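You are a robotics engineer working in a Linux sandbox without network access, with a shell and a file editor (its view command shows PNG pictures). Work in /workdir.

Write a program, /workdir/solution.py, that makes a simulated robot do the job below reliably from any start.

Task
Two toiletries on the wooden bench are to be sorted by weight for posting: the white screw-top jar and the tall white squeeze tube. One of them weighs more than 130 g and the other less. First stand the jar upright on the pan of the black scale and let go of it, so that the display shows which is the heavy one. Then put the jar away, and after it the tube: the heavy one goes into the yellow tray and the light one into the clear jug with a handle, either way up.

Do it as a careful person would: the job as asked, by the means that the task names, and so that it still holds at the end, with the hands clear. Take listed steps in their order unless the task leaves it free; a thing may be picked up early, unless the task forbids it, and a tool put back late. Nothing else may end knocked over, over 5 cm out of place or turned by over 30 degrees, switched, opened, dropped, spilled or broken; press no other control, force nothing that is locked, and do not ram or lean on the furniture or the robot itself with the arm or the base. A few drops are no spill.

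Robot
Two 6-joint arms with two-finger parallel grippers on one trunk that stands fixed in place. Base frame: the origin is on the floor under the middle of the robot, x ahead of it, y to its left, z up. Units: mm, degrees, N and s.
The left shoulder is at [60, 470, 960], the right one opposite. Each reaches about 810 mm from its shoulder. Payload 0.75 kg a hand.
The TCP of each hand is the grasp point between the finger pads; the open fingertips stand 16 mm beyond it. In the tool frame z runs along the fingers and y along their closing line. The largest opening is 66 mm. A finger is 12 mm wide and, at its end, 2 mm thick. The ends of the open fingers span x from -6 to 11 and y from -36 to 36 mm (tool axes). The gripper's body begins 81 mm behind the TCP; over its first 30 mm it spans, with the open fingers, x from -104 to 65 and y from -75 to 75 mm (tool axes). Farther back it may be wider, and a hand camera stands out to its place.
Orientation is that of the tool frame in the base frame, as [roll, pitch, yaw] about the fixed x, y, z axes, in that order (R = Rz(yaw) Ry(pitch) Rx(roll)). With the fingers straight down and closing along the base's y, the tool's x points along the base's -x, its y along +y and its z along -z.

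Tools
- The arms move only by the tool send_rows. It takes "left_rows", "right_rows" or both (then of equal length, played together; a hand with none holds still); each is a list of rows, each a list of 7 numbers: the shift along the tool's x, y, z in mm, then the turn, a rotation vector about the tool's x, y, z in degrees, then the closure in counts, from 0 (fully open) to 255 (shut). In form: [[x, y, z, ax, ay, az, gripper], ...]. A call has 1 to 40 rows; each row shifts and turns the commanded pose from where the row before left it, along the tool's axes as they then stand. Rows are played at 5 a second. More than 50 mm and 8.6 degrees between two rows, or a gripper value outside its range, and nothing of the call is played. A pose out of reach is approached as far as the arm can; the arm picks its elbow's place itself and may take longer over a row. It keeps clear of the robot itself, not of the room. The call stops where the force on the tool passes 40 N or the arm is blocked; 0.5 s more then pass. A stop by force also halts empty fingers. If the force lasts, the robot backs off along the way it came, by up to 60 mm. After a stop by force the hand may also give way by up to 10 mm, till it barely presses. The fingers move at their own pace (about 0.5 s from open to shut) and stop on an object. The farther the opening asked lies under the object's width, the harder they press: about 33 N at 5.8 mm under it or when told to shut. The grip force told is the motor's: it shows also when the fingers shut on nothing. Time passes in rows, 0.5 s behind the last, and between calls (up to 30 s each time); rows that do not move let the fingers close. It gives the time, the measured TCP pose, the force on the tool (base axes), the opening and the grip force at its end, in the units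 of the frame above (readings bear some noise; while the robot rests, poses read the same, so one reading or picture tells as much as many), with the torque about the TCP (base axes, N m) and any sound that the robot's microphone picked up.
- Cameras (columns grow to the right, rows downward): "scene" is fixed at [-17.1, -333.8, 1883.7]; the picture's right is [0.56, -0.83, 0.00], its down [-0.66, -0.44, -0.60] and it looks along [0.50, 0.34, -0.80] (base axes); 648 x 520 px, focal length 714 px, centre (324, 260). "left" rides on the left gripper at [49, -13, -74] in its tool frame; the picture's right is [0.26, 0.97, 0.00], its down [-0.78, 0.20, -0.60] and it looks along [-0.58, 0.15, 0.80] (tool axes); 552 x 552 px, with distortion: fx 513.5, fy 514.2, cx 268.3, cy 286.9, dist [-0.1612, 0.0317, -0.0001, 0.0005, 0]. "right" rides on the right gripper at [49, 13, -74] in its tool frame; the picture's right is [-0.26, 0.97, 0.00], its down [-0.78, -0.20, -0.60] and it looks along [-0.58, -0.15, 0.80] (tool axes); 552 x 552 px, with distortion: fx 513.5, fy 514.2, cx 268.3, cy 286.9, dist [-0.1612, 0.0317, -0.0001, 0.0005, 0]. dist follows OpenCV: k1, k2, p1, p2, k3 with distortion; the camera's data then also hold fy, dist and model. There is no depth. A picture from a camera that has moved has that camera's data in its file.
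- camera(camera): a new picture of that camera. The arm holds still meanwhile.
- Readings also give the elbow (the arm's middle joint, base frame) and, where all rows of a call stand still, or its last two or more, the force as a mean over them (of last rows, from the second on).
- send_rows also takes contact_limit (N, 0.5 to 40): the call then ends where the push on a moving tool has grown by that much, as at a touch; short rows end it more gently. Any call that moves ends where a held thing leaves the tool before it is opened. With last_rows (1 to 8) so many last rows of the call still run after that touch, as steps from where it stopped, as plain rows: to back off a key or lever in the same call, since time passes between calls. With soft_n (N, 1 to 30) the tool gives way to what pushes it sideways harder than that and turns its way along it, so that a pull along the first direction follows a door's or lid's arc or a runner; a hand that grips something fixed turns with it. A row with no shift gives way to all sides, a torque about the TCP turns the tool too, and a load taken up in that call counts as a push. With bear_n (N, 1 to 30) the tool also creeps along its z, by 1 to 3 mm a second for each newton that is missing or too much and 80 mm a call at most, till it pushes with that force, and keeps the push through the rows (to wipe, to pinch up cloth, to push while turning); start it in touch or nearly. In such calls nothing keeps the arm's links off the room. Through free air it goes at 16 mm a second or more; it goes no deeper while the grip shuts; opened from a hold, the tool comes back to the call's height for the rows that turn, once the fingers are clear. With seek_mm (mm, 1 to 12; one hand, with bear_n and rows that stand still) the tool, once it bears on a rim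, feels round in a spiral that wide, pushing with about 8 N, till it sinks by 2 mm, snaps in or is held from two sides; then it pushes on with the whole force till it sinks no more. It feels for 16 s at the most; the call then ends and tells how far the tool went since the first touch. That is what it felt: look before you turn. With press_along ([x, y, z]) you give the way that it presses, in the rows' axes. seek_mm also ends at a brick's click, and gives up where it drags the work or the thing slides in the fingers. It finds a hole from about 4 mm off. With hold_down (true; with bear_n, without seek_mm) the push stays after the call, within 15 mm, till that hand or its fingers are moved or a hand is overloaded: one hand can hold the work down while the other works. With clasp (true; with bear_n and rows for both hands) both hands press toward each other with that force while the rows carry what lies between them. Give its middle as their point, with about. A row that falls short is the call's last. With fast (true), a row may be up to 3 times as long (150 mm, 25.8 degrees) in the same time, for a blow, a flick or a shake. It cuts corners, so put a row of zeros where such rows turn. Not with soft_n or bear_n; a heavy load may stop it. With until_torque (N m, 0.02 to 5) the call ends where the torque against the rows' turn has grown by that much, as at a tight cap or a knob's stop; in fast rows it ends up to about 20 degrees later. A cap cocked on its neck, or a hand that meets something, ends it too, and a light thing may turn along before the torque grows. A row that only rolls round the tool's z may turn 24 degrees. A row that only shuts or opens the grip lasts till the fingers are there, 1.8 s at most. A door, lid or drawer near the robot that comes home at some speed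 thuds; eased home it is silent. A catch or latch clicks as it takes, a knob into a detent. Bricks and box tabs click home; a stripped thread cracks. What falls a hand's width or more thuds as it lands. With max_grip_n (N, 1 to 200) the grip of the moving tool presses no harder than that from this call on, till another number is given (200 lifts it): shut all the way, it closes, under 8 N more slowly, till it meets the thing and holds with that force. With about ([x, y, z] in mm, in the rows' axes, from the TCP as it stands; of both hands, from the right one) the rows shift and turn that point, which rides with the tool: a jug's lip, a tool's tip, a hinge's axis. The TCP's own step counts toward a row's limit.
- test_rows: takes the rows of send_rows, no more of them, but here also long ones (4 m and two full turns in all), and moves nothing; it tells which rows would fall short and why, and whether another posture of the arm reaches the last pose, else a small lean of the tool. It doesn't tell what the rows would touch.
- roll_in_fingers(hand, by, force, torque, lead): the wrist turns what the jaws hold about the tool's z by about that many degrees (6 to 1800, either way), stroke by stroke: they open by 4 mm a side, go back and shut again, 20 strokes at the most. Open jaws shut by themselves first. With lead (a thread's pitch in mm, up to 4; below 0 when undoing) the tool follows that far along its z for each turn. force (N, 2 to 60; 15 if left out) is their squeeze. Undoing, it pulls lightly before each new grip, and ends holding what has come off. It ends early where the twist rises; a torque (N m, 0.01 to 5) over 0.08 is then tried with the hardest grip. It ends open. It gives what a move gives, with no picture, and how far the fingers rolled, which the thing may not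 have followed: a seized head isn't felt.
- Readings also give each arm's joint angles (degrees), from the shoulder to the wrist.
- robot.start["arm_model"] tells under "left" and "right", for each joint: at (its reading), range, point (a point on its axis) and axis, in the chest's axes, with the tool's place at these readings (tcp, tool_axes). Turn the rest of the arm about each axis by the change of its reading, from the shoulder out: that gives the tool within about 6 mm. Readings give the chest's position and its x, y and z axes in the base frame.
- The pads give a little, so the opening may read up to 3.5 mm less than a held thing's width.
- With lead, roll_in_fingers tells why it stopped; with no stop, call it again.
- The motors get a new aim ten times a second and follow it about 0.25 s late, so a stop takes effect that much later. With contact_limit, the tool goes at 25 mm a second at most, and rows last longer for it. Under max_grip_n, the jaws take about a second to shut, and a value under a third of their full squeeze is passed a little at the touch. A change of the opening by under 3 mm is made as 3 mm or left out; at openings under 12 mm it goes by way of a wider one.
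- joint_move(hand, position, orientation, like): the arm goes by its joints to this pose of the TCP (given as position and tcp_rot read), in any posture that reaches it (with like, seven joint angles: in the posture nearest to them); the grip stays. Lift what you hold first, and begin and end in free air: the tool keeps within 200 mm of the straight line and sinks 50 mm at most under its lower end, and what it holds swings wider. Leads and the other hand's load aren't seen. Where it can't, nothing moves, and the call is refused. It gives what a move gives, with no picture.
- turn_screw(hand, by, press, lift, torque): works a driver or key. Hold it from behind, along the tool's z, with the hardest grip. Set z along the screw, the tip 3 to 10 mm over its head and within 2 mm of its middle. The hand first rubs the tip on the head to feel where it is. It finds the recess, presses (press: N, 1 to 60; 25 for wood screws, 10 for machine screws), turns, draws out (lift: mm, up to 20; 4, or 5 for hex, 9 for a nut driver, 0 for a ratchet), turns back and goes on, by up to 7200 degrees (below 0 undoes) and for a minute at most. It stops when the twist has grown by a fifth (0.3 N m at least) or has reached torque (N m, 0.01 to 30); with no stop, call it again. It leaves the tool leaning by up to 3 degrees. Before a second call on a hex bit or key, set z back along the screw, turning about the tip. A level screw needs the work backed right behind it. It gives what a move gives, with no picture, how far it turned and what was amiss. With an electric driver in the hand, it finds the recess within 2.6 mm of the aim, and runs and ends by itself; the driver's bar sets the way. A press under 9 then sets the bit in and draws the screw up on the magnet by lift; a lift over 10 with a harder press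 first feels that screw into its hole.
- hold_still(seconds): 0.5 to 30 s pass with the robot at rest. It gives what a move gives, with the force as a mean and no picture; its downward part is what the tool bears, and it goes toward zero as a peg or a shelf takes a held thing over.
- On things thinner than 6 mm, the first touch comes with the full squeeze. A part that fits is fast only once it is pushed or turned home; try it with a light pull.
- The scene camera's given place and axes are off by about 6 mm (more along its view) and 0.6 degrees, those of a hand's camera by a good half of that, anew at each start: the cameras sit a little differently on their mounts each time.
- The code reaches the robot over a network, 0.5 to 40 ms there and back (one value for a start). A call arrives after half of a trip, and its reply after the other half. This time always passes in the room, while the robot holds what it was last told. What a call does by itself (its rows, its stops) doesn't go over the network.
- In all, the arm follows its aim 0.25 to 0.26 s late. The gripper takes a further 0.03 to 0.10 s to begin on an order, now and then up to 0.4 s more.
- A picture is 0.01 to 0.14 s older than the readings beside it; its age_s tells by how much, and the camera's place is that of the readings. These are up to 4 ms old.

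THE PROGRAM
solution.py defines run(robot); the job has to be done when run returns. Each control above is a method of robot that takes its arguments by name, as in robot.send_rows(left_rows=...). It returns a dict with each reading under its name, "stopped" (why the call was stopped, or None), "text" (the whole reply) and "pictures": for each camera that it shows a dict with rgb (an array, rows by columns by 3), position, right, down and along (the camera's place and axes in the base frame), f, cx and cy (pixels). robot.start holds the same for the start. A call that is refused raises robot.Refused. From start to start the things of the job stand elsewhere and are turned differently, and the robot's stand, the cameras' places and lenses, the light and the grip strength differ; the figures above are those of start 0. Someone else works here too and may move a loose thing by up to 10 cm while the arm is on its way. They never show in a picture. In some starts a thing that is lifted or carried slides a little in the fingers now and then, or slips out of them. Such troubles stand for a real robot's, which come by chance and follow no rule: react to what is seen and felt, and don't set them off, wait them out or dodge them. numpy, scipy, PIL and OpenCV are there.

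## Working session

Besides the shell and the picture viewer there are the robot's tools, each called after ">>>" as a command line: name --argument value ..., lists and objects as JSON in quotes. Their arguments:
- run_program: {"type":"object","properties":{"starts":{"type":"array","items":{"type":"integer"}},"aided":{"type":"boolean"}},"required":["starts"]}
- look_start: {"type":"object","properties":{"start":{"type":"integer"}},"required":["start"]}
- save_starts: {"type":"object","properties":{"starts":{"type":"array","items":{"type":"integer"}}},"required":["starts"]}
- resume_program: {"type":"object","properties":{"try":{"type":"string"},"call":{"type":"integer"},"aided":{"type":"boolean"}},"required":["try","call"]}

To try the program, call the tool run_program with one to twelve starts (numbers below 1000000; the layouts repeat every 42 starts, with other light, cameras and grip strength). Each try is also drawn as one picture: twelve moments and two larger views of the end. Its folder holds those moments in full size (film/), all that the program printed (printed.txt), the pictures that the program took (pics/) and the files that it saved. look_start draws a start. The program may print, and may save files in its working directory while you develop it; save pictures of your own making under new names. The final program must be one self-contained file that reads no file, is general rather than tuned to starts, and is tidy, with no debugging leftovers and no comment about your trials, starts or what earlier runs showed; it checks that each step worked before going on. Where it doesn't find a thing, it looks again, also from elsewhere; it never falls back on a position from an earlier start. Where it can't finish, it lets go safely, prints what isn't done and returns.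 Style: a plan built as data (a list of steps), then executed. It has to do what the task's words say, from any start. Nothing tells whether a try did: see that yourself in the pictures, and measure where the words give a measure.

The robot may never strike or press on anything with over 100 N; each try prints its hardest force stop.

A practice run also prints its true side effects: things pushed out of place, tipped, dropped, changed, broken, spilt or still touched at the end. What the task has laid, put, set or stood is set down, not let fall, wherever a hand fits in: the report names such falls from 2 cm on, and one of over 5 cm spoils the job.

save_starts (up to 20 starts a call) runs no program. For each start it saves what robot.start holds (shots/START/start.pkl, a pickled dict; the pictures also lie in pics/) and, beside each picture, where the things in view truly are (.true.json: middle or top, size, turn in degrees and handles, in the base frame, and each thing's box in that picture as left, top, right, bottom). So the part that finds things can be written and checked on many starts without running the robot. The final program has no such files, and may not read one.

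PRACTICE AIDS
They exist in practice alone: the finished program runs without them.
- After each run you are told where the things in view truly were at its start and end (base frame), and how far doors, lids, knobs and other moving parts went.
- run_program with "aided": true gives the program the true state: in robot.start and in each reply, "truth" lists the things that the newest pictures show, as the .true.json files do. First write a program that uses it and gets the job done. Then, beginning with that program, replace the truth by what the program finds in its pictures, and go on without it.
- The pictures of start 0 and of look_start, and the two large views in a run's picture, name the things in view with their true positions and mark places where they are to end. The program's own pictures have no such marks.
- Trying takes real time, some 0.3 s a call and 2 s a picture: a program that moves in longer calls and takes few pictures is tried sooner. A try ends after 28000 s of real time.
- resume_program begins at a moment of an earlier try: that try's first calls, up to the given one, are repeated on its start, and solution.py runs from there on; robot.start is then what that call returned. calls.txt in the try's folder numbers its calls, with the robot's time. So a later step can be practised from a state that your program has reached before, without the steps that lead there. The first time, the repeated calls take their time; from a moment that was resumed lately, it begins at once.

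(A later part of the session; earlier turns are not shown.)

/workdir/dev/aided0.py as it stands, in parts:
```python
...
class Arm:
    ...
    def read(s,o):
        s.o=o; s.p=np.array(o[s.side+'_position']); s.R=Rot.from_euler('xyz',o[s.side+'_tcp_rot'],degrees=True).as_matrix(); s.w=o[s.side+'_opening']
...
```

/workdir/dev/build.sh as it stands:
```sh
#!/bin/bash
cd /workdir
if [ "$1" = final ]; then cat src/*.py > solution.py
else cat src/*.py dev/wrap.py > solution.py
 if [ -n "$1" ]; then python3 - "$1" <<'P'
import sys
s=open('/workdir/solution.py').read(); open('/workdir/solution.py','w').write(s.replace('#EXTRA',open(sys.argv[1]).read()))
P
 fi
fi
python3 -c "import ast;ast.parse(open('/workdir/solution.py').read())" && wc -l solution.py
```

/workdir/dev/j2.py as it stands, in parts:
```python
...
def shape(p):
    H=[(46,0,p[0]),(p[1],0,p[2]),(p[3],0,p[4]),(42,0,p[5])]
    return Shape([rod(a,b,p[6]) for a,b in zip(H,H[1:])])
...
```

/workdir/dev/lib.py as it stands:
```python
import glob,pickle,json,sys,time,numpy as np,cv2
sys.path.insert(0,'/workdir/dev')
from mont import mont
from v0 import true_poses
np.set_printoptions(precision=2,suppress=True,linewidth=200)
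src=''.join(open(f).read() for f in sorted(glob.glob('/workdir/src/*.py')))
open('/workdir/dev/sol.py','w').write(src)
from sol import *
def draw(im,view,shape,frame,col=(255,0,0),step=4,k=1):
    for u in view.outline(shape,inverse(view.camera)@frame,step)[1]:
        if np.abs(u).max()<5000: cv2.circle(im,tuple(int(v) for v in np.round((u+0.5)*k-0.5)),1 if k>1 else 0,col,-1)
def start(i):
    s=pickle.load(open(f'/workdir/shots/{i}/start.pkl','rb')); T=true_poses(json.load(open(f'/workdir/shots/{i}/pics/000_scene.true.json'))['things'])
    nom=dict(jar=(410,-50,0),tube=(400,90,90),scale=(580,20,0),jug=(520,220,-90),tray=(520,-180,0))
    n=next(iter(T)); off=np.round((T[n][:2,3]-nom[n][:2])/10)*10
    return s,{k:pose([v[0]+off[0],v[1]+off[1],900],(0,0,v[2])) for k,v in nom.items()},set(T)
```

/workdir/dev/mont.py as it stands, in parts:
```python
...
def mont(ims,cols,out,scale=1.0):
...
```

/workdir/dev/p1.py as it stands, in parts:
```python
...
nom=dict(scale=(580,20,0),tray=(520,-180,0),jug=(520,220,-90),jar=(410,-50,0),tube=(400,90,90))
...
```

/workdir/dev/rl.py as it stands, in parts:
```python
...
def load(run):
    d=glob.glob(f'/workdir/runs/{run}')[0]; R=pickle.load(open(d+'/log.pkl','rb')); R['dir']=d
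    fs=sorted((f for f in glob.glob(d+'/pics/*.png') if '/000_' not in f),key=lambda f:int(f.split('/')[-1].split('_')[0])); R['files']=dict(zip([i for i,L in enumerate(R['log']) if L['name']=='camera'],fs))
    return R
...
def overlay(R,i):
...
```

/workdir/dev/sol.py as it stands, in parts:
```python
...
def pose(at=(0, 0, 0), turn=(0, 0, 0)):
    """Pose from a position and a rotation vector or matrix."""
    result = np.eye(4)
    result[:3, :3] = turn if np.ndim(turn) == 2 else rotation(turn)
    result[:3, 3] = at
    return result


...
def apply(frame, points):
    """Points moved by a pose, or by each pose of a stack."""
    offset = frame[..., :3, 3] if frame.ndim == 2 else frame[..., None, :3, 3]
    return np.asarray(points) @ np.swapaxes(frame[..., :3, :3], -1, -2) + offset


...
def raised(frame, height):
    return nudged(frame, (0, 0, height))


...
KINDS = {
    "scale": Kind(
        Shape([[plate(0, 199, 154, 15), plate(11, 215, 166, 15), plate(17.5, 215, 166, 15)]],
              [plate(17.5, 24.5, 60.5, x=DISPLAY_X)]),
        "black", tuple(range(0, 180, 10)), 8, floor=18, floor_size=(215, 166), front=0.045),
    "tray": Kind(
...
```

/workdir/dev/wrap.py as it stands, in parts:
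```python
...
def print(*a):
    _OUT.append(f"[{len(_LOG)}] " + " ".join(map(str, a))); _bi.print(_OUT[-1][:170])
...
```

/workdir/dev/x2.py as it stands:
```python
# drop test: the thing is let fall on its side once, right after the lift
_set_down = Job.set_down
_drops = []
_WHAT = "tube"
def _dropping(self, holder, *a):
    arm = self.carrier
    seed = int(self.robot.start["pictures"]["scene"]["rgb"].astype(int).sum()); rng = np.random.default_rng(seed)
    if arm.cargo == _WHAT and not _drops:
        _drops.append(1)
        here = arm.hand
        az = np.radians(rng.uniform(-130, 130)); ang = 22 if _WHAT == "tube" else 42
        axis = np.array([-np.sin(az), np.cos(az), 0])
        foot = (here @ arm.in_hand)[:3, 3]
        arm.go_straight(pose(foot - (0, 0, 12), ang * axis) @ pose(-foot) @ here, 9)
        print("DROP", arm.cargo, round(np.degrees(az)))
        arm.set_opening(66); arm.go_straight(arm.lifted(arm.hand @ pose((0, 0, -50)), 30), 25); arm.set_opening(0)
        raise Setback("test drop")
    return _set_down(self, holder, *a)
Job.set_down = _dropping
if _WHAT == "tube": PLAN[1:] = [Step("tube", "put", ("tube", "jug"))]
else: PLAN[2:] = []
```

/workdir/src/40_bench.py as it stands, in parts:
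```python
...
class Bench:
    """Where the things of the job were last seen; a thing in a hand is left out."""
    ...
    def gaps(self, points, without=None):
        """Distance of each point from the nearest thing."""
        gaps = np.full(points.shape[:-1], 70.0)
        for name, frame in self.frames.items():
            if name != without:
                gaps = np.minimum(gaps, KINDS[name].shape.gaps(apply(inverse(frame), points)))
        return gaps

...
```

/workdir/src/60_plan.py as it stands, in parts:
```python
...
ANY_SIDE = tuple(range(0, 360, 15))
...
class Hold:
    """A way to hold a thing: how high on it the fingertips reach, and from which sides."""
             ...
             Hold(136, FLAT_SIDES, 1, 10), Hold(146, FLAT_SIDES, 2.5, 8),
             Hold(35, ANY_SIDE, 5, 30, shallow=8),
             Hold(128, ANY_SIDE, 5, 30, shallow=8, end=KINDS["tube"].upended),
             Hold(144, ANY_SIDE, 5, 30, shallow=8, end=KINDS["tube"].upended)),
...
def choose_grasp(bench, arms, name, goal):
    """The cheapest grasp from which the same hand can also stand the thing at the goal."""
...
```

>>> run_program --starts '[20,21,22,24,25]' --aided true

```text
start 20: the program ran to its end; ended at 122 s after 95 calls; force stops 0; side effects: none; picture: runs/013_start20/film.png
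truly, at the start (base frame, mm): vitamin jar middle [410.0, -50.0, 951.0], turned 90.0 degrees; dosing scale pan top [598.0, 20.0, 918.0], turned -90.0 degrees; pocket finds tray inside top [520.0, -180.0, 904.0], turned -180.0 degrees; hand cream tube middle [400.0, 90.0, 990.0], turned 90.0 degrees; measuring jug middle [520.0, 198.0, 963.0], turned 90.0 degrees; door key middle [340.0, 460.0, 901.0], turned 130.0 degrees; coin middle [340.0, 520.0, 901.0], turned 90.0 degrees; coat button middle [340.0, 590.0, 902.0], turned 90.0 degrees; sorting bench right drawer middle [499.0, 437.0, 781.0], slid to 0.0 (shut 0.0, open 336.0); pocket finds tray middle [520.0, -180.0, 920.0], turned -180.0 degrees; ultraviolet steriliser start button middle [662.0, 390.0, 918.0], slid to -0.0 (shut 0.0, open 3.0); toothbrush middle [564.0, 732.0, 906.0], turned -158.0 degrees
truly, at the end (base frame, mm): vitamin jar middle [410.0, -50.0, 951.0], turned 90.0 degrees; dosing scale pan top [598.0, 20.0, 918.0], turned -90.0 degrees; pocket finds tray inside top [520.0, -180.0, 904.0], turned -180.0 degrees; hand cream tube middle [511.0, 216.0, 985.0], turned -62.0 degrees; measuring jug middle [519.0, 197.0, 963.0], turned 86.0 degrees; coat button middle [340.0, 590.0, 902.0], turned 90.0 degrees; coin middle [340.0, 520.0, 901.0], turned 90.0 degrees; clothes peg middle [328.0, 899.0, 905.0], turned 101.0 degrees; clothes peg jaw middle [338.0, 899.0, 905.0], turned to -0.0 degrees (shut 0.0, open 20.0); door key middle [340.0, 460.0, 901.0], turned 130.0 degrees; clothes peg middle [328.0, 999.0, 905.0], turned 95.0 degrees; clothes peg jaw middle [338.0, 999.0, 905.0], turned to -0.0 degrees (shut 0.0, open 20.0)
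truly, parts that move: sorting bench right drawer slides from 0 (shut) to 336 (open) mm: 0 at the start, 0 to 0 on the way, 0 at the end; ultraviolet steriliser start button slides from 0 (shut) to 3 (open) mm: -0 at the start, -0 to -0 on the way, -0 at the end; clothes peg jaw turns from 0 (shut) to 20 (open) degrees: -0 at the start, -0 to -0 on the way, -0 at the end; clothes peg jaw turns from 0 (shut) to 20 (open) degrees: -0 at the start, -0 to -0 on the way, -0 at the end; clothes peg jaw turns from 0 (shut) to 20 (open) degrees: -0 at the start, -0 to -0 on the way, -0 at the end; dosing scale tare button slides from 0 (shut) to 2 (open) mm: -0 at the start, -0 to -0 on the way, -0 at the end; sorting bench far right drawer slides from 0 (shut) to 336 (open) mm: 0 at the start, 0 to 0 on the way, 0 at the end; ultraviolet steriliser lid turns from 0 (shut) to 100 (open) degrees: -0 at the start, -0 to -0 on the way, -0 at the end
[19] DROP tube 46
[22] Setback at 'tube': test drop
[64] Setback at 'tube': nothing bears the tube
[95] Done:

start 21: the program ran to its end; ended at 49 s after 33 calls; force stops 0; side effects: none; picture: runs/013_start21/film.png
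truly, at the start (base frame, mm): vitamin jar middle [410.0, -100.0, 951.0], turned 90.0 degrees; dosing scale pan top [598.0, -30.0, 918.0], turned -90.0 degrees; pocket finds tray inside top [520.0, -230.0, 904.0], turned -180.0 degrees; hand cream tube middle [400.0, 40.0, 990.0], turned 90.0 degrees; measuring jug middle [520.0, 148.0, 963.0], turned 90.0 degrees; coin middle [340.0, 470.0, 901.0], turned 90.0 degrees; door key middle [340.0, 410.0, 901.0], turned 130.0 degrees; coat button middle [340.0, 540.0, 902.0], turned 90.0 degrees; pocket finds tray middle [520.0, -230.0, 920.0], turned -180.0 degrees; vitamin jar lid middle [410.0, -100.0, 998.0], turned 90.0 degrees; toothbrush middle [564.0, 682.0, 906.0], turned -158.0 degrees; sorting bench right drawer middle [499.0, 387.0, 781.0], slid to 0.0 (shut 0.0, open 336.0)
truly, at the end (base frame, mm): vitamin jar middle [410.0, -100.0, 951.0], turned 90.0 degrees; dosing scale pan top [598.0, -30.0, 918.0], turned -90.0 degrees; pocket finds tray inside top [520.0, -230.0, 904.0], turned -180.0 degrees; hand cream tube middle [403.0, 168.0, 910.0], turned 42.0 degrees; measuring jug middle [520.0, 148.0, 963.0], turned 90.0 degrees; coat button middle [340.0, 540.0, 902.0], turned 90.0 degrees; clothes peg jaw middle [338.0, 849.0, 905.0], turned to -0.0 degrees (shut 0.0, open 20.0); coin middle [340.0, 470.0, 901.0], turned 90.0 degrees; clothes peg jaw middle [338.0, 949.0, 905.0], turned to -0.0 degrees (shut 0.0, open 20.0); door key middle [340.0, 410.0, 901.0], turned 130.0 degrees
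truly, parts that move: sorting bench right drawer slides from 0 (shut) to 336 (open) mm: 0 at the start, 0 to 0 on the way, 0 at the end; clothes peg jaw turns from 0 (shut) to 20 (open) degrees: -0 at the start, -0 to -0 on the way, -0 at the end; clothes peg jaw turns from 0 (shut) to 20 (open) degrees: -0 at the start, -0 to -0 on the way, -0 at the end; dosing scale tare button slides from 0 (shut) to 2 (open) mm: -0 at the start, -0 to -0 on the way, -0 at the end
[19] DROP tube 126
[22] Setback at 'tube': test drop
[27] Setback at 'tube': no hand can get at the tube
[28] Setback at 'tube': no hand can get at the tube
[29] Setback at 'tube': no hand can get at the tube
[30] Setback at 'tube': no hand can get at the tube
[31] Setback at 'tube': no hand can get at the tube
[32] Setback at 'tube': no hand can get at the tube
[33] Setback at 'tube': no hand can get at the tube
[33] Not done: tube

start 22: the program ran to its end; ended at 96 s after 54 calls; force stops 0; side effects: none; picture: runs/013_start22/film.png
truly, at the start (base frame, mm): vitamin jar middle [410.0, -50.0, 951.0], turned 90.0 degrees; dosing scale pan top [598.0, 20.0, 918.0], turned -90.0 degrees; pocket finds tray inside top [520.0, -180.0, 904.0], turned -180.0 degrees; hand cream tube middle [400.0, 90.0, 990.0], turned 90.0 degrees; measuring jug middle [520.0, 198.0, 963.0], turned 90.0 degrees; door key middle [340.0, 460.0, 901.0], turned 130.0 degrees; coin middle [340.0, 520.0, 901.0], turned 90.0 degrees; coat button middle [340.0, 590.0, 902.0], turned 90.0 degrees; sorting bench right drawer middle [499.0, 437.0, 781.0], slid to 0.0 (shut 0.0, open 336.0); ultraviolet steriliser start button middle [662.0, 390.0, 918.0], slid to -0.0 (shut 0.0, open 3.0); pocket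 finds tray middle [520.0, -180.0, 920.0], turned -180.0 degrees; toothbrush middle [564.0, 732.0, 906.0], turned -158.0 degrees
truly, at the end (base frame, mm): vitamin jar middle [410.0, -50.0, 951.0], turned 90.0 degrees; dosing scale pan top [598.0, 20.0, 918.0], turned -90.0 degrees; pocket finds tray inside top [520.0, -180.0, 904.0], turned -180.0 degrees; hand cream tube middle [397.0, 207.0, 910.0], turned -167.0 degrees; measuring jug middle [520.0, 198.0, 963.0], turned 90.0 degrees; coat button middle [340.0, 590.0, 902.0], turned 90.0 degrees; coin middle [340.0, 520.0, 901.0], turned 90.0 degrees; clothes peg middle [328.0, 899.0, 905.0], turned 101.0 degrees; clothes peg jaw middle [338.0, 899.0, 905.0], turned to -0.0 degrees (shut 0.0, open 20.0); door key middle [340.0, 460.0, 901.0], turned 130.0 degrees; clothes peg middle [328.0, 999.0, 905.0], turned 95.0 degrees; clothes peg jaw middle [338.0, 999.0, 905.0], turned to -0.0 degrees (shut 0.0, open 20.0)
truly, parts that move: sorting bench right drawer slides from 0 (shut) to 336 (open) mm: 0 at the start, 0 to 0 on the way, 0 at the end; ultraviolet steriliser start button slides from 0 (shut) to 3 (open) mm: -0 at the start, -0 to -0 on the way, -0 at the end; clothes peg jaw turns from 0 (shut) to 20 (open) degrees: -0 at the start, -0 to -0 on the way, -0 at the end; clothes peg jaw turns from 0 (shut) to 20 (open) degrees: -0 at the start, -0 to -0 on the way, -0 at the end; dosing scale tare button slides from 0 (shut) to 2 (open) mm: -0 at the start, -0 to -0 on the way, -0 at the end; sorting bench far right drawer slides from 0 (shut) to 336 (open) mm: 0 at the start, 0 to 0 on the way, 0 at the end; ultraviolet steriliser lid turns from 0 (shut) to 100 (open) degrees: -0 at the start,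 -0 to -0 on the way, -0 at the end; clothes peg jaw turns from 0 (shut) to 20 (open) degrees: -0 at the start, -0 to -0 on the way, -0 at the end
[19] DROP tube 106
[22] Setback at 'tube': test drop
[41] Setback at 'tube': the tube is not in front of the hand
[48] Setback at 'tube': no hand can get at the tube
[50] Setback at 'tube': no hand can get at the tube
[51] Setback at 'tube': no hand can get at the tube
[52] Setback at 'tube': no hand can get at the tube
[53] Setback at 'tube': no hand can get at the tube
[54] Setback at 'tube': no hand can get at the tube
[54] Not done: tube

start 24: the program ran to its end; ended at 107 s after 73 calls; force stops 0; side effects: none; picture: runs/013_start24/film.png
truly, at the start (base frame, mm): vitamin jar middle [410.0, -100.0, 951.0], turned 90.0 degrees; dosing scale pan top [598.0, -30.0, 918.0], turned -90.0 degrees; pocket finds tray inside top [520.0, -230.0, 904.0], turned -180.0 degrees; hand cream tube middle [400.0, 40.0, 990.0], turned 90.0 degrees; measuring jug middle [520.0, 148.0, 963.0], turned 90.0 degrees; coin middle [340.0, 470.0, 901.0], turned 90.0 degrees; door key middle [340.0, 410.0, 901.0], turned 130.0 degrees; coat button middle [340.0, 540.0, 902.0], turned 90.0 degrees; pocket finds tray middle [520.0, -230.0, 920.0], turned -180.0 degrees; vitamin jar lid middle [410.0, -100.0, 998.0], turned 90.0 degrees; toothbrush middle [564.0, 682.0, 906.0], turned -158.0 degrees; sorting bench right drawer middle [499.0, 387.0, 781.0], slid to 0.0 (shut 0.0, open 336.0)
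truly, at the end (base frame, mm): vitamin jar middle [406.0, -101.0, 951.0], turned 93.0 degrees; dosing scale pan top [598.0, -30.0, 918.0], turned -90.0 degrees; pocket finds tray inside top [520.0, -230.0, 904.0], turned -180.0 degrees; hand cream tube middle [527.0, 166.0, 985.0], turned -135.0 degrees; measuring jug middle [520.0, 149.0, 963.0], turned 90.0 degrees; coat button middle [340.0, 540.0, 902.0], turned 90.0 degrees; coin middle [340.0, 470.0, 901.0], turned 90.0 degrees; door key middle [340.0, 410.0, 901.0], turned 130.0 degrees
truly, parts that move: sorting bench right drawer slides from 0 (shut) to 336 (open) mm: 0 at the start, 0 to 0 on the way, 0 at the end; dosing scale tare button slides from 0 (shut) to 2 (open) mm: -0 at the start, -0 to -0 on the way, -0 at the end; ultraviolet steriliser start button slides from 0 (shut) to 3 (open) mm: -0 at the start, -0 to -0 on the way, -0 at the end; sorting bench far right drawer slides from 0 (shut) to 336 (open) mm: 0 at the start, 0 to 0 on the way, 0 at the end; travel soap case lid turns from 0 (shut) to 120 (open) degrees: -0 at the start, -0 to -0 on the way, -0 at the end; mending chest elastic drawer slides from 0 (shut) to 125 (open) mm: 0 at the start, 0 to 0 on the way, 0 at the end; mending chest pegs drawer slides from 0 (shut) to 125 (open) mm: 0 at the start, 0 to 0 on the way, 0 at the end; ultraviolet steriliser lid turns from 0 (shut) to 100 (open) degrees: -0 at the start, -0 to -0 on the way, -0 at the end
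[20] DROP tube -55
[23] Setback at 'tube': test drop
[67] Setback at 'tube': no hand can get at the tube
[68] Setback at 'tube': no hand can get at the tube
[69] Setback at 'tube': no hand can get at the tube
[70] Setback at 'tube': no hand can get at the tube
[71] Setback at 'tube': no hand can get at the tube
[72] Setback at 'tube': no hand can get at the tube
[73] Setback at 'tube': no hand can get at the tube
[73] Not done: tube

start 25: the program ran to its end; ended at 138 s after 105 calls; force stops 0; side effects: none; picture: runs/013_start25/film.png
truly, at the start (base frame, mm): vitamin jar middle [460.0, 0.0, 951.0], turned 90.0 degrees; dosing scale pan top [648.0, 70.0, 918.0], turned -90.0 degrees; pocket finds tray inside top [570.0, -130.0, 904.0], turned -180.0 degrees; hand cream tube middle [450.0, 140.0, 990.0], turned 90.0 degrees; measuring jug middle [570.0, 248.0, 963.0], turned 90.0 degrees; vitamin jar lid middle [460.0, 0.0, 998.0], turned 90.0 degrees; dosing scale tare button middle [544.0, 15.0, 919.0], slid to -0.0 (shut 0.0, open 2.0)
truly, at the end (base frame, mm): vitamin jar middle [453.0, -2.0, 951.0], turned 93.0 degrees; dosing scale pan top [648.0, 70.0, 918.0], turned -90.0 degrees; pocket finds tray inside top [570.0, -131.0, 904.0], turned -179.0 degrees; hand cream tube middle [584.0, 254.0, 991.0], turned -127.0 degrees; measuring jug middle [570.0, 249.0, 963.0], turned 90.0 degrees; coat button middle [390.0, 640.0, 902.0], turned 90.0 degrees; coin middle [390.0, 570.0, 901.0], turned 90.0 degrees; door key middle [390.0, 510.0, 901.0], turned 130.0 degrees; clothes peg middle [378.0, 949.0, 905.0], turned 101.0 degrees; clothes peg jaw middle [388.0, 949.0, 905.0], turned to -0.0 degrees (shut 0.0, open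 20.0)
truly, parts that move: dosing scale tare button slides from 0 (shut) to 2 (open) mm: -0 at the start, -0 to -0 on the way, -0 at the end; clothes peg jaw turns from 0 (shut) to 20 (open) degrees: -0 at the start, -0 to -0 on the way, -0 at the end; sorting bench far right drawer slides from 0 (shut) to 336 (open) mm: 0 at the start, 0 to 0 on the way, 0 at the end; sorting bench right drawer slides from 0 (shut) to 336 (open) mm: 0 at the start, 0 to 0 on the way, 0 at the end; travel soap case lid turns from 0 (shut) to 120 (open) degrees: -0 at the start, -0 to -0 on the way, -0 at the end; mending chest elastic drawer slides from 0 (shut) to 125 (open) mm: 0 at the start, 0 to 0 on the way, 0 at the end; mending chest pegs drawer slides from 0 (shut) to 125 (open) mm: 0 at the start, 0 to 0 on the way, 0 at the end; ultraviolet steriliser lid turns from 0 (shut) to 100 (open) degrees: -0 at the start, -0 to -0 on the way, -0 at the end
[20] DROP tube -51
[23] Setback at 'tube': test drop
[58] Setback at 'tube': the tube slid in the fingers
[77] Setback at 'tube': something on the bench was moved
[105] Done:
```

```bash
cd /workdir/dev; python3 ev.py 013; for s in 21 22 24; do python3 rl.py 013_start$s b 22 200 | grep -v "^[0-9]* [lr] " | cut -c1-110| tr '\n' ';'; echo; done; python3 - <<'P'
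from rl import *
ims=[]
for r,ii in (('013_start21',[27]),('013_start22',[27,31,37,41,45,48]),('013_start24',[67])):
    R=load(r)
    for i in ii:
        while R['log'][i-1]['name']!='camera': i-=1
        ims.append(overlay(R,i-1))
mont(ims,4,'m1.png',0.7)
P
```

```text
013_start20 calls 95 => tube [428 143 910] t94; 42(4,0,3)t95 42:slid3 47(2,0,1)t179 50(1,5,23)t179 50:slid20 53(1,6,23)t178 67(5,9,20)t178 71(0,8,19)t177 71:slid3 74(1,9,20)t178 77(2,8,19)t178 => tube [511 216 985] t154;
    95:jug moved [-1 -2  0] yaw4 t0
013_start21 calls 33 => tube [403 168 910] t94;
013_start22 calls 54 => tube [397 207 910] t94;
013_start24 calls 73 => tube [440 -66 913] t91; 42(-1,1,11)t91 47(-9,6,3)t176 50(-8,6,3)t176 53(-6,3,1)t176 => tube [527 166 985] t154;
013_start25 calls 105 => tube [489  33 913] t92; 41(-1,0,19)t91 => tube [489  31 910] t94; 72(1,1,0)t93 77(1,3,0)t178 77:slid4 80(1,1,9)t179 80:slid9 84(1,0,9)t176 87(-1,-3,6)t177 90(-1,-2,6)t178 => tube [584 254 991] t165;
27 scene  ;28 scene  ;29 scene  ;30 scene  ;31 scene  ;32 scene  ;33 scene  ;
27 scene  ;29 left [ 182.  281. 1225.] ;32 scene  ;33 left [ 258.  272. 1060.] ;35 scene  ;36 left [373. 326. 997.] ;39 left [385. 305. 958.] ;41 left [389. 278. 920.] ;45 scene  ;47 scene  ;48 left [ 259.  266. 1061.] ;50 scene  ;51 scene  ;52 scene  ;53 scene  ;54 scene  ;
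27 scene  ;29 left [ 217.  206. 1233.] ;32 scene  ;33 left [403.  53. 993.] ;36 left [405.  21. 953.] ;38 left [419.  -6. 920.] ;41 scene  ;42 left [418.  -7. 954.] tr 0 0.19 0.31 [ 2. -1. -3.] ;46 scene  ;47 left [ 509.  172. 1203.] tr 0 0.32 0.33 [-0.  1. -3.] ;49 scene  ;50 left [ 513.  174. 1143.] tr 0 0.31 0.34 [-0.  1. -3.] ;52 scene  ;53 left [ 509.  174. 1082.] tr 0 0.29 0.34 [-0.  0. -1.] ;67 scene  ;68 scene  ;69 scene  ;70 scene  ;71 scene  ;72 scene  ;73 scene  ;
```

View /workdir/dev/m1.png

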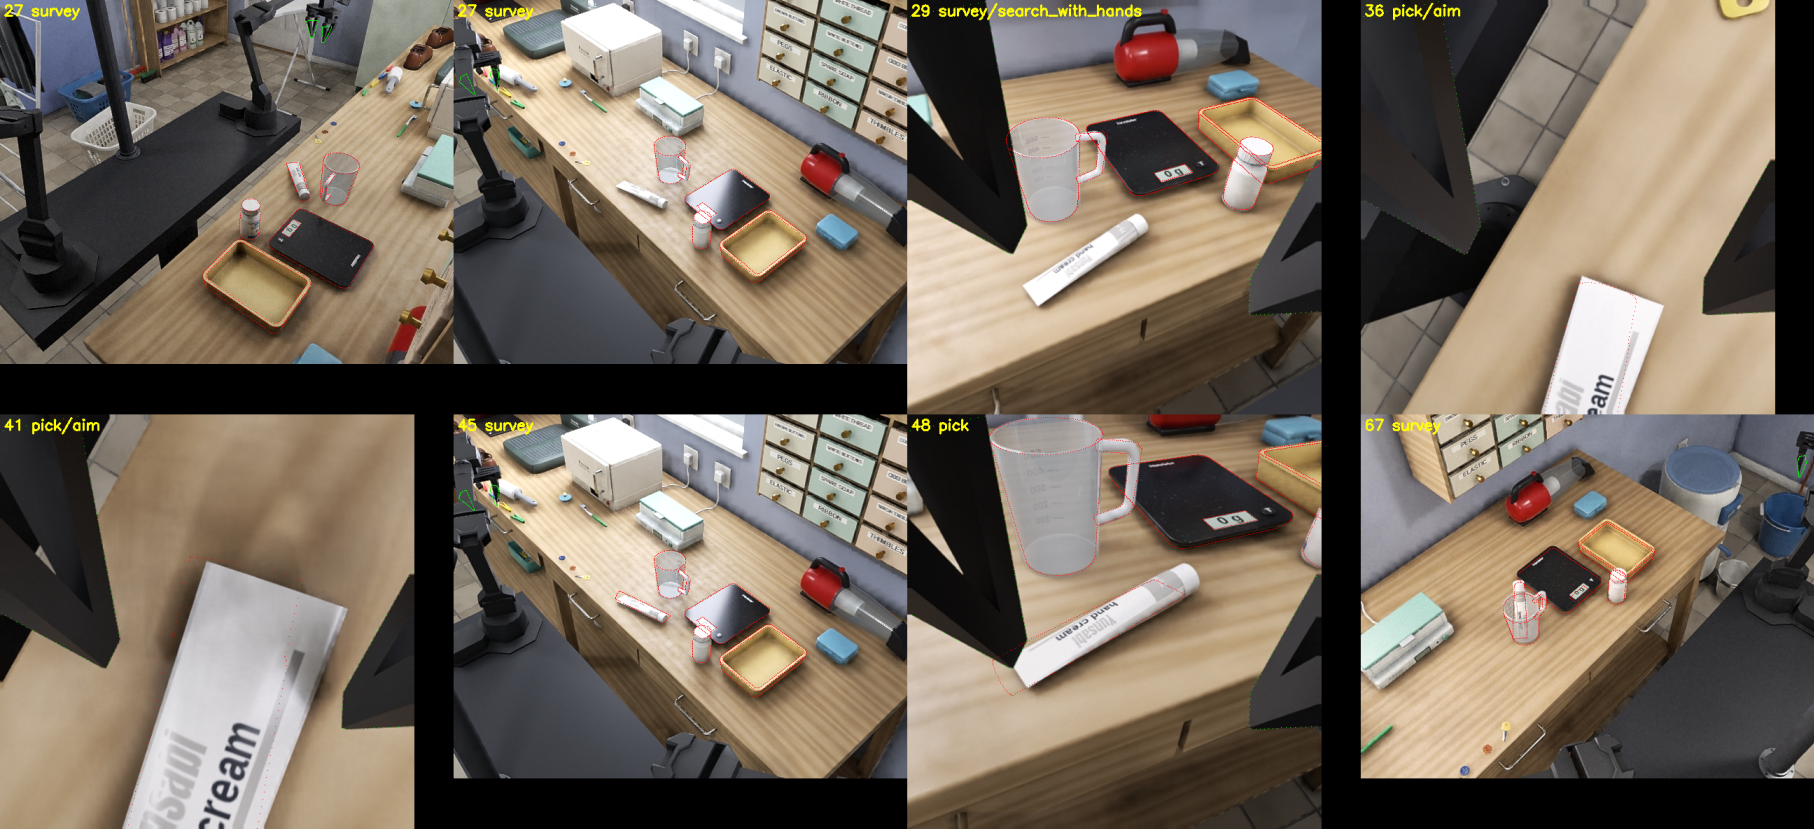

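```bash
cd /workdir; sed -i 's/_WHAT = "tube"$/_WHAT = "jar"/' dev/x2.py; dev/build.sh /workdir/dev/x2.py
```

```text
1743 solution.py
```

>>> run_program --starts '[20,21,22,26]' --aided true

```text
start 20: the program ran to its end; ended at 53 s after 32 calls; force stops 0; side effects: none; picture: runs/014_start20/film.png
truly, at the start (base frame, mm): vitamin jar middle [410.0, -50.0, 951.0], turned 90.0 degrees; dosing scale pan top [598.0, 20.0, 918.0], turned -90.0 degrees; pocket finds tray inside top [520.0, -180.0, 904.0], turned -180.0 degrees; hand cream tube middle [400.0, 90.0, 990.0], turned 90.0 degrees; measuring jug middle [520.0, 198.0, 963.0], turned 90.0 degrees; door key middle [340.0, 460.0, 901.0], turned 130.0 degrees; coin middle [340.0, 520.0, 901.0], turned 90.0 degrees; coat button middle [340.0, 590.0, 902.0], turned 90.0 degrees; sorting bench right drawer middle [499.0, 437.0, 781.0], slid to 0.0 (shut 0.0, open 336.0); pocket finds tray middle [520.0, -180.0, 920.0], turned -180.0 degrees; ultraviolet steriliser start button middle [662.0, 390.0, 918.0], slid to -0.0 (shut 0.0, open 3.0); toothbrush middle [564.0, 732.0, 906.0], turned -158.0 degrees
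truly, at the end (base frame, mm): vitamin jar middle [433.0, 16.0, 925.0], turned 174.0 degrees; dosing scale pan top [598.0, 20.0, 918.0], turned -90.0 degrees; pocket finds tray inside top [520.0, -180.0, 904.0], turned -180.0 degrees; hand cream tube middle [400.0, 90.0, 990.0], turned 90.0 degrees; measuring jug middle [520.0, 198.0, 963.0], turned 90.0 degrees; coat button middle [340.0, 590.0, 902.0], turned 90.0 degrees; coin middle [340.0, 520.0, 901.0], turned 90.0 degrees; clothes peg middle [328.0, 899.0, 905.0], turned 101.0 degrees; clothes peg jaw middle [338.0, 899.0, 905.0], turned to -0.0 degrees (shut 0.0, open 20.0); door key middle [340.0, 460.0, 901.0], turned 130.0 degrees; clothes peg middle [328.0, 999.0, 905.0], turned 95.0 degrees; clothes peg jaw middle [338.0, 999.0, 905.0], turned to -0.0 degrees (shut 0.0, open 20.0)
truly, parts that move: sorting bench right drawer slides from 0 (shut) to 336 (open) mm: 0 at the start, 0 to 0 on the way, 0 at the end; ultraviolet steriliser start button slides from 0 (shut) to 3 (open) mm: -0 at the start, -0 to -0 on the way, -0 at the end; clothes peg jaw turns from 0 (shut) to 20 (open) degrees: -0 at the start, -0 to -0 on the way, -0 at the end; clothes peg jaw turns from 0 (shut) to 20 (open) degrees: -0 at the start, -0 to -0 on the way, -0 at the end; clothes peg jaw turns from 0 (shut) to 20 (open) degrees: -0 at the start, -0 to -0 on the way, -0 at the end; dosing scale tare button slides from 0 (shut) to 2 (open) mm: -0 at the start, -0 to -0 on the way, -0 at the end; sorting bench far right drawer slides from 0 (shut) to 336 (open) mm: 0 at the start, 0 to 0 on the way, 0 at the end; travel soap case lid turns from 0 (shut) to 120 (open) degrees: -0 at the start, -0 to -0 on the way, -0 at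 the end
[19] DROP jar 46
[22] Setback at 'stand the jar on the scale': test drop
[26] Setback at 'stand the jar on the scale': no hand can get at the jar
[27] Setback at 'stand the jar on the scale': no hand can get at the jar
[28] Setback at 'stand the jar on the scale': no hand can get at the jar
[29] Setback at 'stand the jar on the scale': no hand can get at the jar
[30] Setback at 'stand the jar on the scale': no hand can get at the jar
[31] Setback at 'stand the jar on the scale': no hand can get at the jar
[32] Setback at 'stand the jar on the scale': no hand can get at the jar
[32] Not done: stand the jar on the scale

start 21: the program ran to its end; ended at 94 s after 60 calls; force stops 0; side effects: none; picture: runs/014_start21/film.png
truly, at the start (base frame, mm): vitamin jar middle [410.0, -100.0, 951.0], turned 90.0 degrees; dosing scale pan top [598.0, -30.0, 918.0], turned -90.0 degrees; pocket finds tray inside top [520.0, -230.0, 904.0], turned -180.0 degrees; hand cream tube middle [400.0, 40.0, 990.0], turned 90.0 degrees; measuring jug middle [520.0, 148.0, 963.0], turned 90.0 degrees; coin middle [340.0, 470.0, 901.0], turned 90.0 degrees; door key middle [340.0, 410.0, 901.0], turned 130.0 degrees; coat button middle [340.0, 540.0, 902.0], turned 90.0 degrees; pocket finds tray middle [520.0, -230.0, 920.0], turned -180.0 degrees; vitamin jar lid middle [410.0, -100.0, 998.0], turned 90.0 degrees; toothbrush middle [564.0, 682.0, 906.0], turned -158.0 degrees; sorting bench right drawer middle [499.0, 387.0, 781.0], slid to 0.0 (shut 0.0, open 336.0)
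truly, at the end (base frame, mm): vitamin jar middle [598.0, -14.0, 969.0], turned 118.0 degrees; dosing scale pan top [598.0, -30.0, 918.0], turned -90.0 degrees; pocket finds tray inside top [520.0, -230.0, 904.0], turned -180.0 degrees; hand cream tube middle [400.0, 40.0, 990.0], turned 90.0 degrees; measuring jug middle [520.0, 148.0, 963.0], turned 90.0 degrees; clothes peg jaw middle [338.0, 849.0, 905.0], turned to -0.0 degrees (shut 0.0, open 20.0); coat button middle [340.0, 540.0, 902.0], turned 90.0 degrees; coin middle [340.0, 470.0, 901.0], turned 90.0 degrees; clothes peg jaw middle [338.0, 949.0, 905.0], turned to -0.0 degrees (shut 0.0, open 20.0); door key middle [340.0, 410.0, 901.0], turned 130.0 degrees
truly, parts that move: sorting bench right drawer slides from 0 (shut) to 336 (open) mm: 0 at the start, 0 to 0 on the way, 0 at the end; clothes peg jaw turns from 0 (shut) to 20 (open) degrees: -0 at the start, -0 to -0 on the way, -0 at the end; clothes peg jaw turns from 0 (shut) to 20 (open) degrees: -0 at the start, -0 to -0 on the way, -0 at the end; dosing scale tare button slides from 0 (shut) to 2 (open) mm: -0 at the start, -0 to -0 on the way, -0 at the end; sorting bench far right drawer slides from 0 (shut) to 336 (open) mm: 0 at the start, 0 to 0 on the way, 0 at the end; travel soap case lid turns from 0 (shut) to 120 (open) degrees: -0 at the start, -0 to -0 on the way, -0 at the end; mending chest ribbon drawer slides from 0 (shut) to 125 (open) mm: 0 at the start, 0 to 0 on the way, 0 at the end; clothes peg jaw turns from 0 (shut) to 20 (open) degrees: -0 at the start, -0 to -0 on the way, -0 at the end
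[20] DROP jar 126
[23] Setback at 'stand the jar on the scale': test drop
[60] Done:

start 22: the program ran to its end; ended at 64 s after 39 calls; force stops 0; side effects: none; picture: runs/014_start22/film.png
truly, at the start (base frame, mm): vitamin jar middle [410.0, -50.0, 951.0], turned 90.0 degrees; dosing scale pan top [598.0, 20.0, 918.0], turned -90.0 degrees; pocket finds tray inside top [520.0, -180.0, 904.0], turned -180.0 degrees; hand cream tube middle [400.0, 90.0, 990.0], turned 90.0 degrees; measuring jug middle [520.0, 198.0, 963.0], turned 90.0 degrees; door key middle [340.0, 460.0, 901.0], turned 130.0 degrees; coin middle [340.0, 520.0, 901.0], turned 90.0 degrees; coat button middle [340.0, 590.0, 902.0], turned 90.0 degrees; sorting bench right drawer middle [499.0, 437.0, 781.0], slid to 0.0 (shut 0.0, open 336.0); ultraviolet steriliser start button middle [662.0, 390.0, 918.0], slid to -0.0 (shut 0.0, open 3.0); pocket finds tray middle [520.0, -180.0, 920.0], turned -180.0 degrees; toothbrush middle [564.0, 732.0, 906.0], turned -158.0 degrees
truly, at the end (base frame, mm): vitamin jar middle [446.0, 23.0, 925.0], turned 179.0 degrees; dosing scale pan top [598.0, 20.0, 918.0], turned -90.0 degrees; pocket finds tray inside top [520.0, -180.0, 904.0], turned -180.0 degrees; hand cream tube middle [400.0, 90.0, 990.0], turned 90.0 degrees; measuring jug middle [520.0, 198.0, 963.0], turned 90.0 degrees; coat button middle [340.0, 590.0, 902.0], turned 90.0 degrees; coin middle [340.0, 520.0, 901.0], turned 90.0 degrees; clothes peg middle [328.0, 899.0, 905.0], turned 101.0 degrees; clothes peg jaw middle [338.0, 899.0, 905.0], turned to -0.0 degrees (shut 0.0, open 20.0); door key middle [340.0, 460.0, 901.0], turned 130.0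 degrees; clothes peg middle [328.0, 999.0, 905.0], turned 95.0 degrees; clothes peg jaw middle [338.0, 999.0, 905.0], turned to -0.0 degrees (shut 0.0, open 20.0)
truly, parts that move: sorting bench right drawer slides from 0 (shut) to 336 (open) mm: 0 at the start, 0 to 0 on the way, 0 at the end; ultraviolet steriliser start button slides from 0 (shut) to 3 (open) mm: -0 at the start, -0 to -0 on the way, -0 at the end; clothes peg jaw turns from 0 (shut) to 20 (open) degrees: -0 at the start, -0 to -0 on the way, -0 at the end; clothes peg jaw turns from 0 (shut) to 20 (open) degrees: -0 at the start, -0 to -0 on the way, -0 at the end; dosing scale tare button slides from 0 (shut) to 2 (open) mm: -0 at the start, -0 to -0 on the way, -0 at the end; clothes peg jaw turns from 0 (shut) to 20 (open) degrees: -0 at the start, -0 to -0 on the way, -0 at the end; sorting bench far right drawer slides from 0 (shut) to 336 (open) mm: 0 at the start, 0 to 0 on the way, 0 at the end; travel soap case lid turns from 0 (shut) to 120 (open) degrees: -0 at the start, -0 to -0 on the way, -0 at the end
[25] DROP jar 106
[28] Setback at 'stand the jar on the scale': test drop
[33] Setback at 'stand the jar on the scale': no hand can get at the jar
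[34] Setback at 'stand the jar on the scale': no hand can get at the jar
[35] Setback at 'stand the jar on the scale': no hand can get at the jar
[36] Setback at 'stand the jar on the scale': no hand can get at the jar
[37] Setback at 'stand the jar on the scale': no hand can get at the jar
[38] Setback at 'stand the jar on the scale': no hand can get at the jar
[39] Setback at 'stand the jar on the scale': no hand can get at the jar
[39] Not done: stand the jar on the scale

start 26: the program ran to its end; ended at 96 s after 57 calls; force stops 0; side effects: none; picture: runs/014_start26/film.png
truly, at the start (base frame, mm): vitamin jar middle [410.0, -50.0, 951.0], turned 90.0 degrees; dosing scale pan top [598.0, 20.0, 918.0], turned -90.0 degrees; pocket finds tray inside top [520.0, -180.0, 904.0], turned -180.0 degrees; hand cream tube middle [400.0, 90.0, 990.0], turned 90.0 degrees; measuring jug middle [520.0, 198.0, 963.0], turned 90.0 degrees; door key middle [340.0, 460.0, 901.0], turned 130.0 degrees; coin middle [340.0, 520.0, 901.0], turned 90.0 degrees; coat button middle [340.0, 590.0, 902.0], turned 90.0 degrees; sorting bench right drawer middle [499.0, 437.0, 781.0], slid to 0.0 (shut 0.0, open 336.0); pocket finds tray middle [520.0, -180.0, 920.0], turned -180.0 degrees; ultraviolet steriliser start button middle [662.0, 390.0, 918.0], slid to -0.0 (shut 0.0, open 3.0); toothbrush middle [564.0, 732.0, 906.0], turned -158.0 degrees
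truly, at the end (base frame, mm): vitamin jar middle [586.0, 23.0, 973.0], turned 5.0 degrees; dosing scale pan top [598.0, 20.0, 918.0], turned -90.0 degrees; pocket finds tray inside top [520.0, -180.0, 904.0], turned -180.0 degrees; hand cream tube middle [400.0, 90.0, 990.0], turned 90.0 degrees; measuring jug middle [520.0, 198.0, 963.0], turned 90.0 degrees; coat button middle [340.0, 590.0, 902.0], turned 90.0 degrees; coin middle [340.0, 520.0, 901.0], turned 90.0 degrees; door key middle [340.0, 460.0, 901.0], turned 130.0 degrees
truly, parts that move: sorting bench right drawer slides from 0 (shut) to 336 (open) mm: 0 at the start, 0 to 0 on the way, 0 at the end; ultraviolet steriliser start button slides from 0 (shut) to 3 (open) mm: -0 at the start, -0 to -0 on the way, -0 at the end; dosing scale tare button slides from 0 (shut) to 2 (open) mm: -0 at the start, -0 to -0 on the way, -0 at the end; sorting bench far right drawer slides from 0 (shut) to 336 (open) mm: 0 at the start, 0 to 0 on the way, 0 at the end; travel soap case lid turns from 0 (shut) to 120 (open) degrees: -0 at the start, -0 to -0 on the way, -0 at the end; mending chest elastic drawer slides from 0 (shut) to 125 (open) mm: 0 at the start, 0 to 0 on the way, 0 at the end; mending chest pegs drawer slides from 0 (shut) to 125 (open) mm: 0 at the start, 0 to 0 on the way, 0 at the end
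[19] DROP jar 100
[22] Setback at 'stand the jar on the scale': test drop
[57] Done:
```

```bash
cd /workdir; python3 - <<'P'
p='src/60_plan.py'; s=open(p).read()
s=s.replace('''             Hold(35, ANY_SIDE, 5, 30, shallow=8),
''','''             Hold(35, ANY_SIDE, 5, 30, shallow=8), Hold(85, ANY_SIDE, 5, 34, shallow=11),
             Hold(108, ANY_SIDE, 6, 36, shallow=12),
''')
open(p,'w').write(s)
P
cat > dev/p2.py <<'P'
from p1 import *
rng=np.random.default_rng(1); what=sys.argv[1]; ok=0; n=0
while n<int(sys.argv[2]):
    off=[(0,0),(0,0),(0,-50),(50,50),(50,0)][rng.integers(5)]
    b=Bench(); b.frames={k:pose([v[0]+off[0],v[1]+off[1],900],(0,0,v[2])) for k,v in nom.items()}; b.first_frames=dict(b.frames)
    az=rng.uniform(-180,180); d=np.array([np.cos(np.radians(az)),np.sin(np.radians(az)),0])
    if what=='tube': b.frames['jar']=raised(b.frames['tray'],4); mid=b.frames['tube'][:3,3]+d*rng.uniform(70,130)+np.r_[rng.normal(0,10,2),0]
    else: mid=b.frames['jar'][:3,3]+d*rng.uniform(30,70)+np.r_[rng.normal(0,30,2),0]
    f=pose(mid,(0,0,az))@KINDS[what].lying; pts=apply(f,KINDS[what].shape.skin)
    if b.gaps(pts,what).min()<3 or mid[0]<310+off[0]: continue
    b.frames[what]=f; n+=1; holder='jug' if what=='tube' else 'scale'; t=time.time()
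    res=[]
    for sp in (landing,stopover):
        g=choose_grasp(b,arms,what,sp(b,holder))
        if g: res=[sp.__name__,g.arm.side,g.hold.tips,round(g.cost)]; break
    if not g and what=='jar':
        del b.frames['tube']
        for sp in (landing,stopover):
            g=choose_grasp(b,arms,what,sp(b,holder))
            if g: res=['NOTUBE',sp.__name__,g.arm.side,g.hold.tips,round(g.cost)]; break
    ok+=bool(g); print(off,round(az),(mid[:2]-off).round(),res,round(time.time()-t,1))
print(ok,n)
P
cd dev; python3 p2.py tube 24 > /tmp/a.txt & python3 p2.py jar 24 > /tmp/b.txt; wait; cat /tmp/a.txt /tmp/b.txt
```

```text
(0, -50) 162 [312. 123.] ['landing', 'left', 144, 19] 0.5
(0, 0) 91 [390. 191.] ['landing', 'left', 144, 16] 0.3
(0, 0) -71 [432.  -5.] ['landing', 'left', 144, 13] 0.3
(50, 0) -86 [406. -12.] ['landing', 'left', 144, 15] 0.3
(50, 0) -122 [331.   3.] ['landing', 'left', 128, 16] 0.3
(0, 0) 127 [336. 165.] ['landing', 'left', 144, 15] 0.2
(0, -50) 66 [440. 204.] ['stopover', 'right', 144, 16] 0.8
(0, 0) 121 [351. 167.] ['landing', 'left', 144, 16] 0.2
(50, 50) 110 [359. 222.] ['landing', 'left', 144, 14] 0.3
(0, 0) 97 [378. 181.] ['landing', 'left', 144, 16] 0.3
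(0, 0) 117 [364. 166.] ['landing', 'left', 144, 16] 0.3
(0, 0) -116 [358.   3.] ['landing', 'left', 144, 16] 0.3
(50, 50) 112 [370. 165.] ['landing', 'left', 144, 17] 0.3
(50, 50) -92 [389.   6.] ['landing', 'left', 144, 17] 0.4
(50, 0) 95 [391. 202.] ['landing', 'left', 144, 22] 0.3
(0, -50) 82 [420. 206.] ['stopover', 'right', 144, 18] 0.7
(0, 0) -107 [366.   2.] ['landing', 'left', 144, 16] 0.4
(50, 50) -152 [327.  43.] ['landing', 'left', 144, 19] 0.7
(50, 0) 103 [379. 180.] ['landing', 'left', 144, 19] 0.4
(0, -50) -126 [333. -19.] ['landing', 'left', 128, 22] 0.3
(50, 50) -135 [310.   6.] ['landing', 'left', 144, 14] 0.3
(50, 0) -97 [388. -51.] ['landing', 'left', 128, 16] 0.3
(0, 0) 70 [429. 187.] ['landing', 'left', 144, 16] 0.3
(50, 50) 159 [343. 122.] ['landing', 'left', 128, 25] 0.4
24 24
(0, -50) 162 [337. -12.] ['landing', 'right', 52, 13] 1.8
(0, 0) 91 [387.  -3.] ['NOTUBE', 'landing', 'left', 86, 12] 1.8
(50, 0) -122 [370. -45.] ['landing', 'right', 52, 13] 0.3
(0, 0) 127 [376. -35.] ['landing', 'right', 52, 26] 1.0
(0, 0) -151 [381. -82.] ['landing', 'right', 52, 9] 0.3
(0, 0) 121 [375.  -7.] ['NOTUBE', 'landing', 'left', 52, 18] 1.5
(50, 0) 151 [352. -33.] ['landing', 'right', 52, 23] 1.6
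(0, 0) 97 [370.  15.] ['NOTUBE', 'landing', 'left', 52, 10] 1.8
(0, 0) 117 [393.  -4.] ['NOTUBE', 'landing', 'left', 52, 12] 1.2
(0, 0) -116 [387. -99.] ['landing', 'right', 86, 13] 0.3
(50, 50) 112 [405. -36.] ['NOTUBE', 'landing', 'left', 52, 9] 1.1
(50, 50) -92 [388. -86.] ['landing', 'right', 52, 29] 0.5
(50, 0) 95 [406.   8.] ['NOTUBE', 'landing', 'left', 52, 20] 1.3
(0, 0) -107 [ 373. -105.] ['landing', 'right', 86, 10] 0.3
(50, 50) -152 [410. -75.] ['landing', 'right', 86, 17] 0.5
(50, 0) 103 [394.   4.] ['NOTUBE', 'landing', 'left', 86, 14] 1.4
(50, 50) -135 [ 341. -104.] ['landing', 'right', 52, 28] 0.5
(0, 0) 70 [409.   5.] ['NOTUBE', 'landing', 'left', 52, 27] 1.5
(0, 0) -174 [385. -72.] ['landing', 'right', 86, 9] 0.7
(0, 0) 110 [344.   7.] ['NOTUBE', 'landing', 'left', 52, 11] 1.5
(0, 0) 102 [364.  45.] ['NOTUBE', 'landing', 'left', 52, 10] 1.4
(0, -50) -113 [ 353. -116.] ['landing', 'right', 52, 6] 0.2
(0, 0) 163 [377. -48.] ['landing', 'right', 52, 14] 2.3
(50, 50) -111 [ 357. -120.] ['landing', 'right', 86, 17] 0.5
24 24
```

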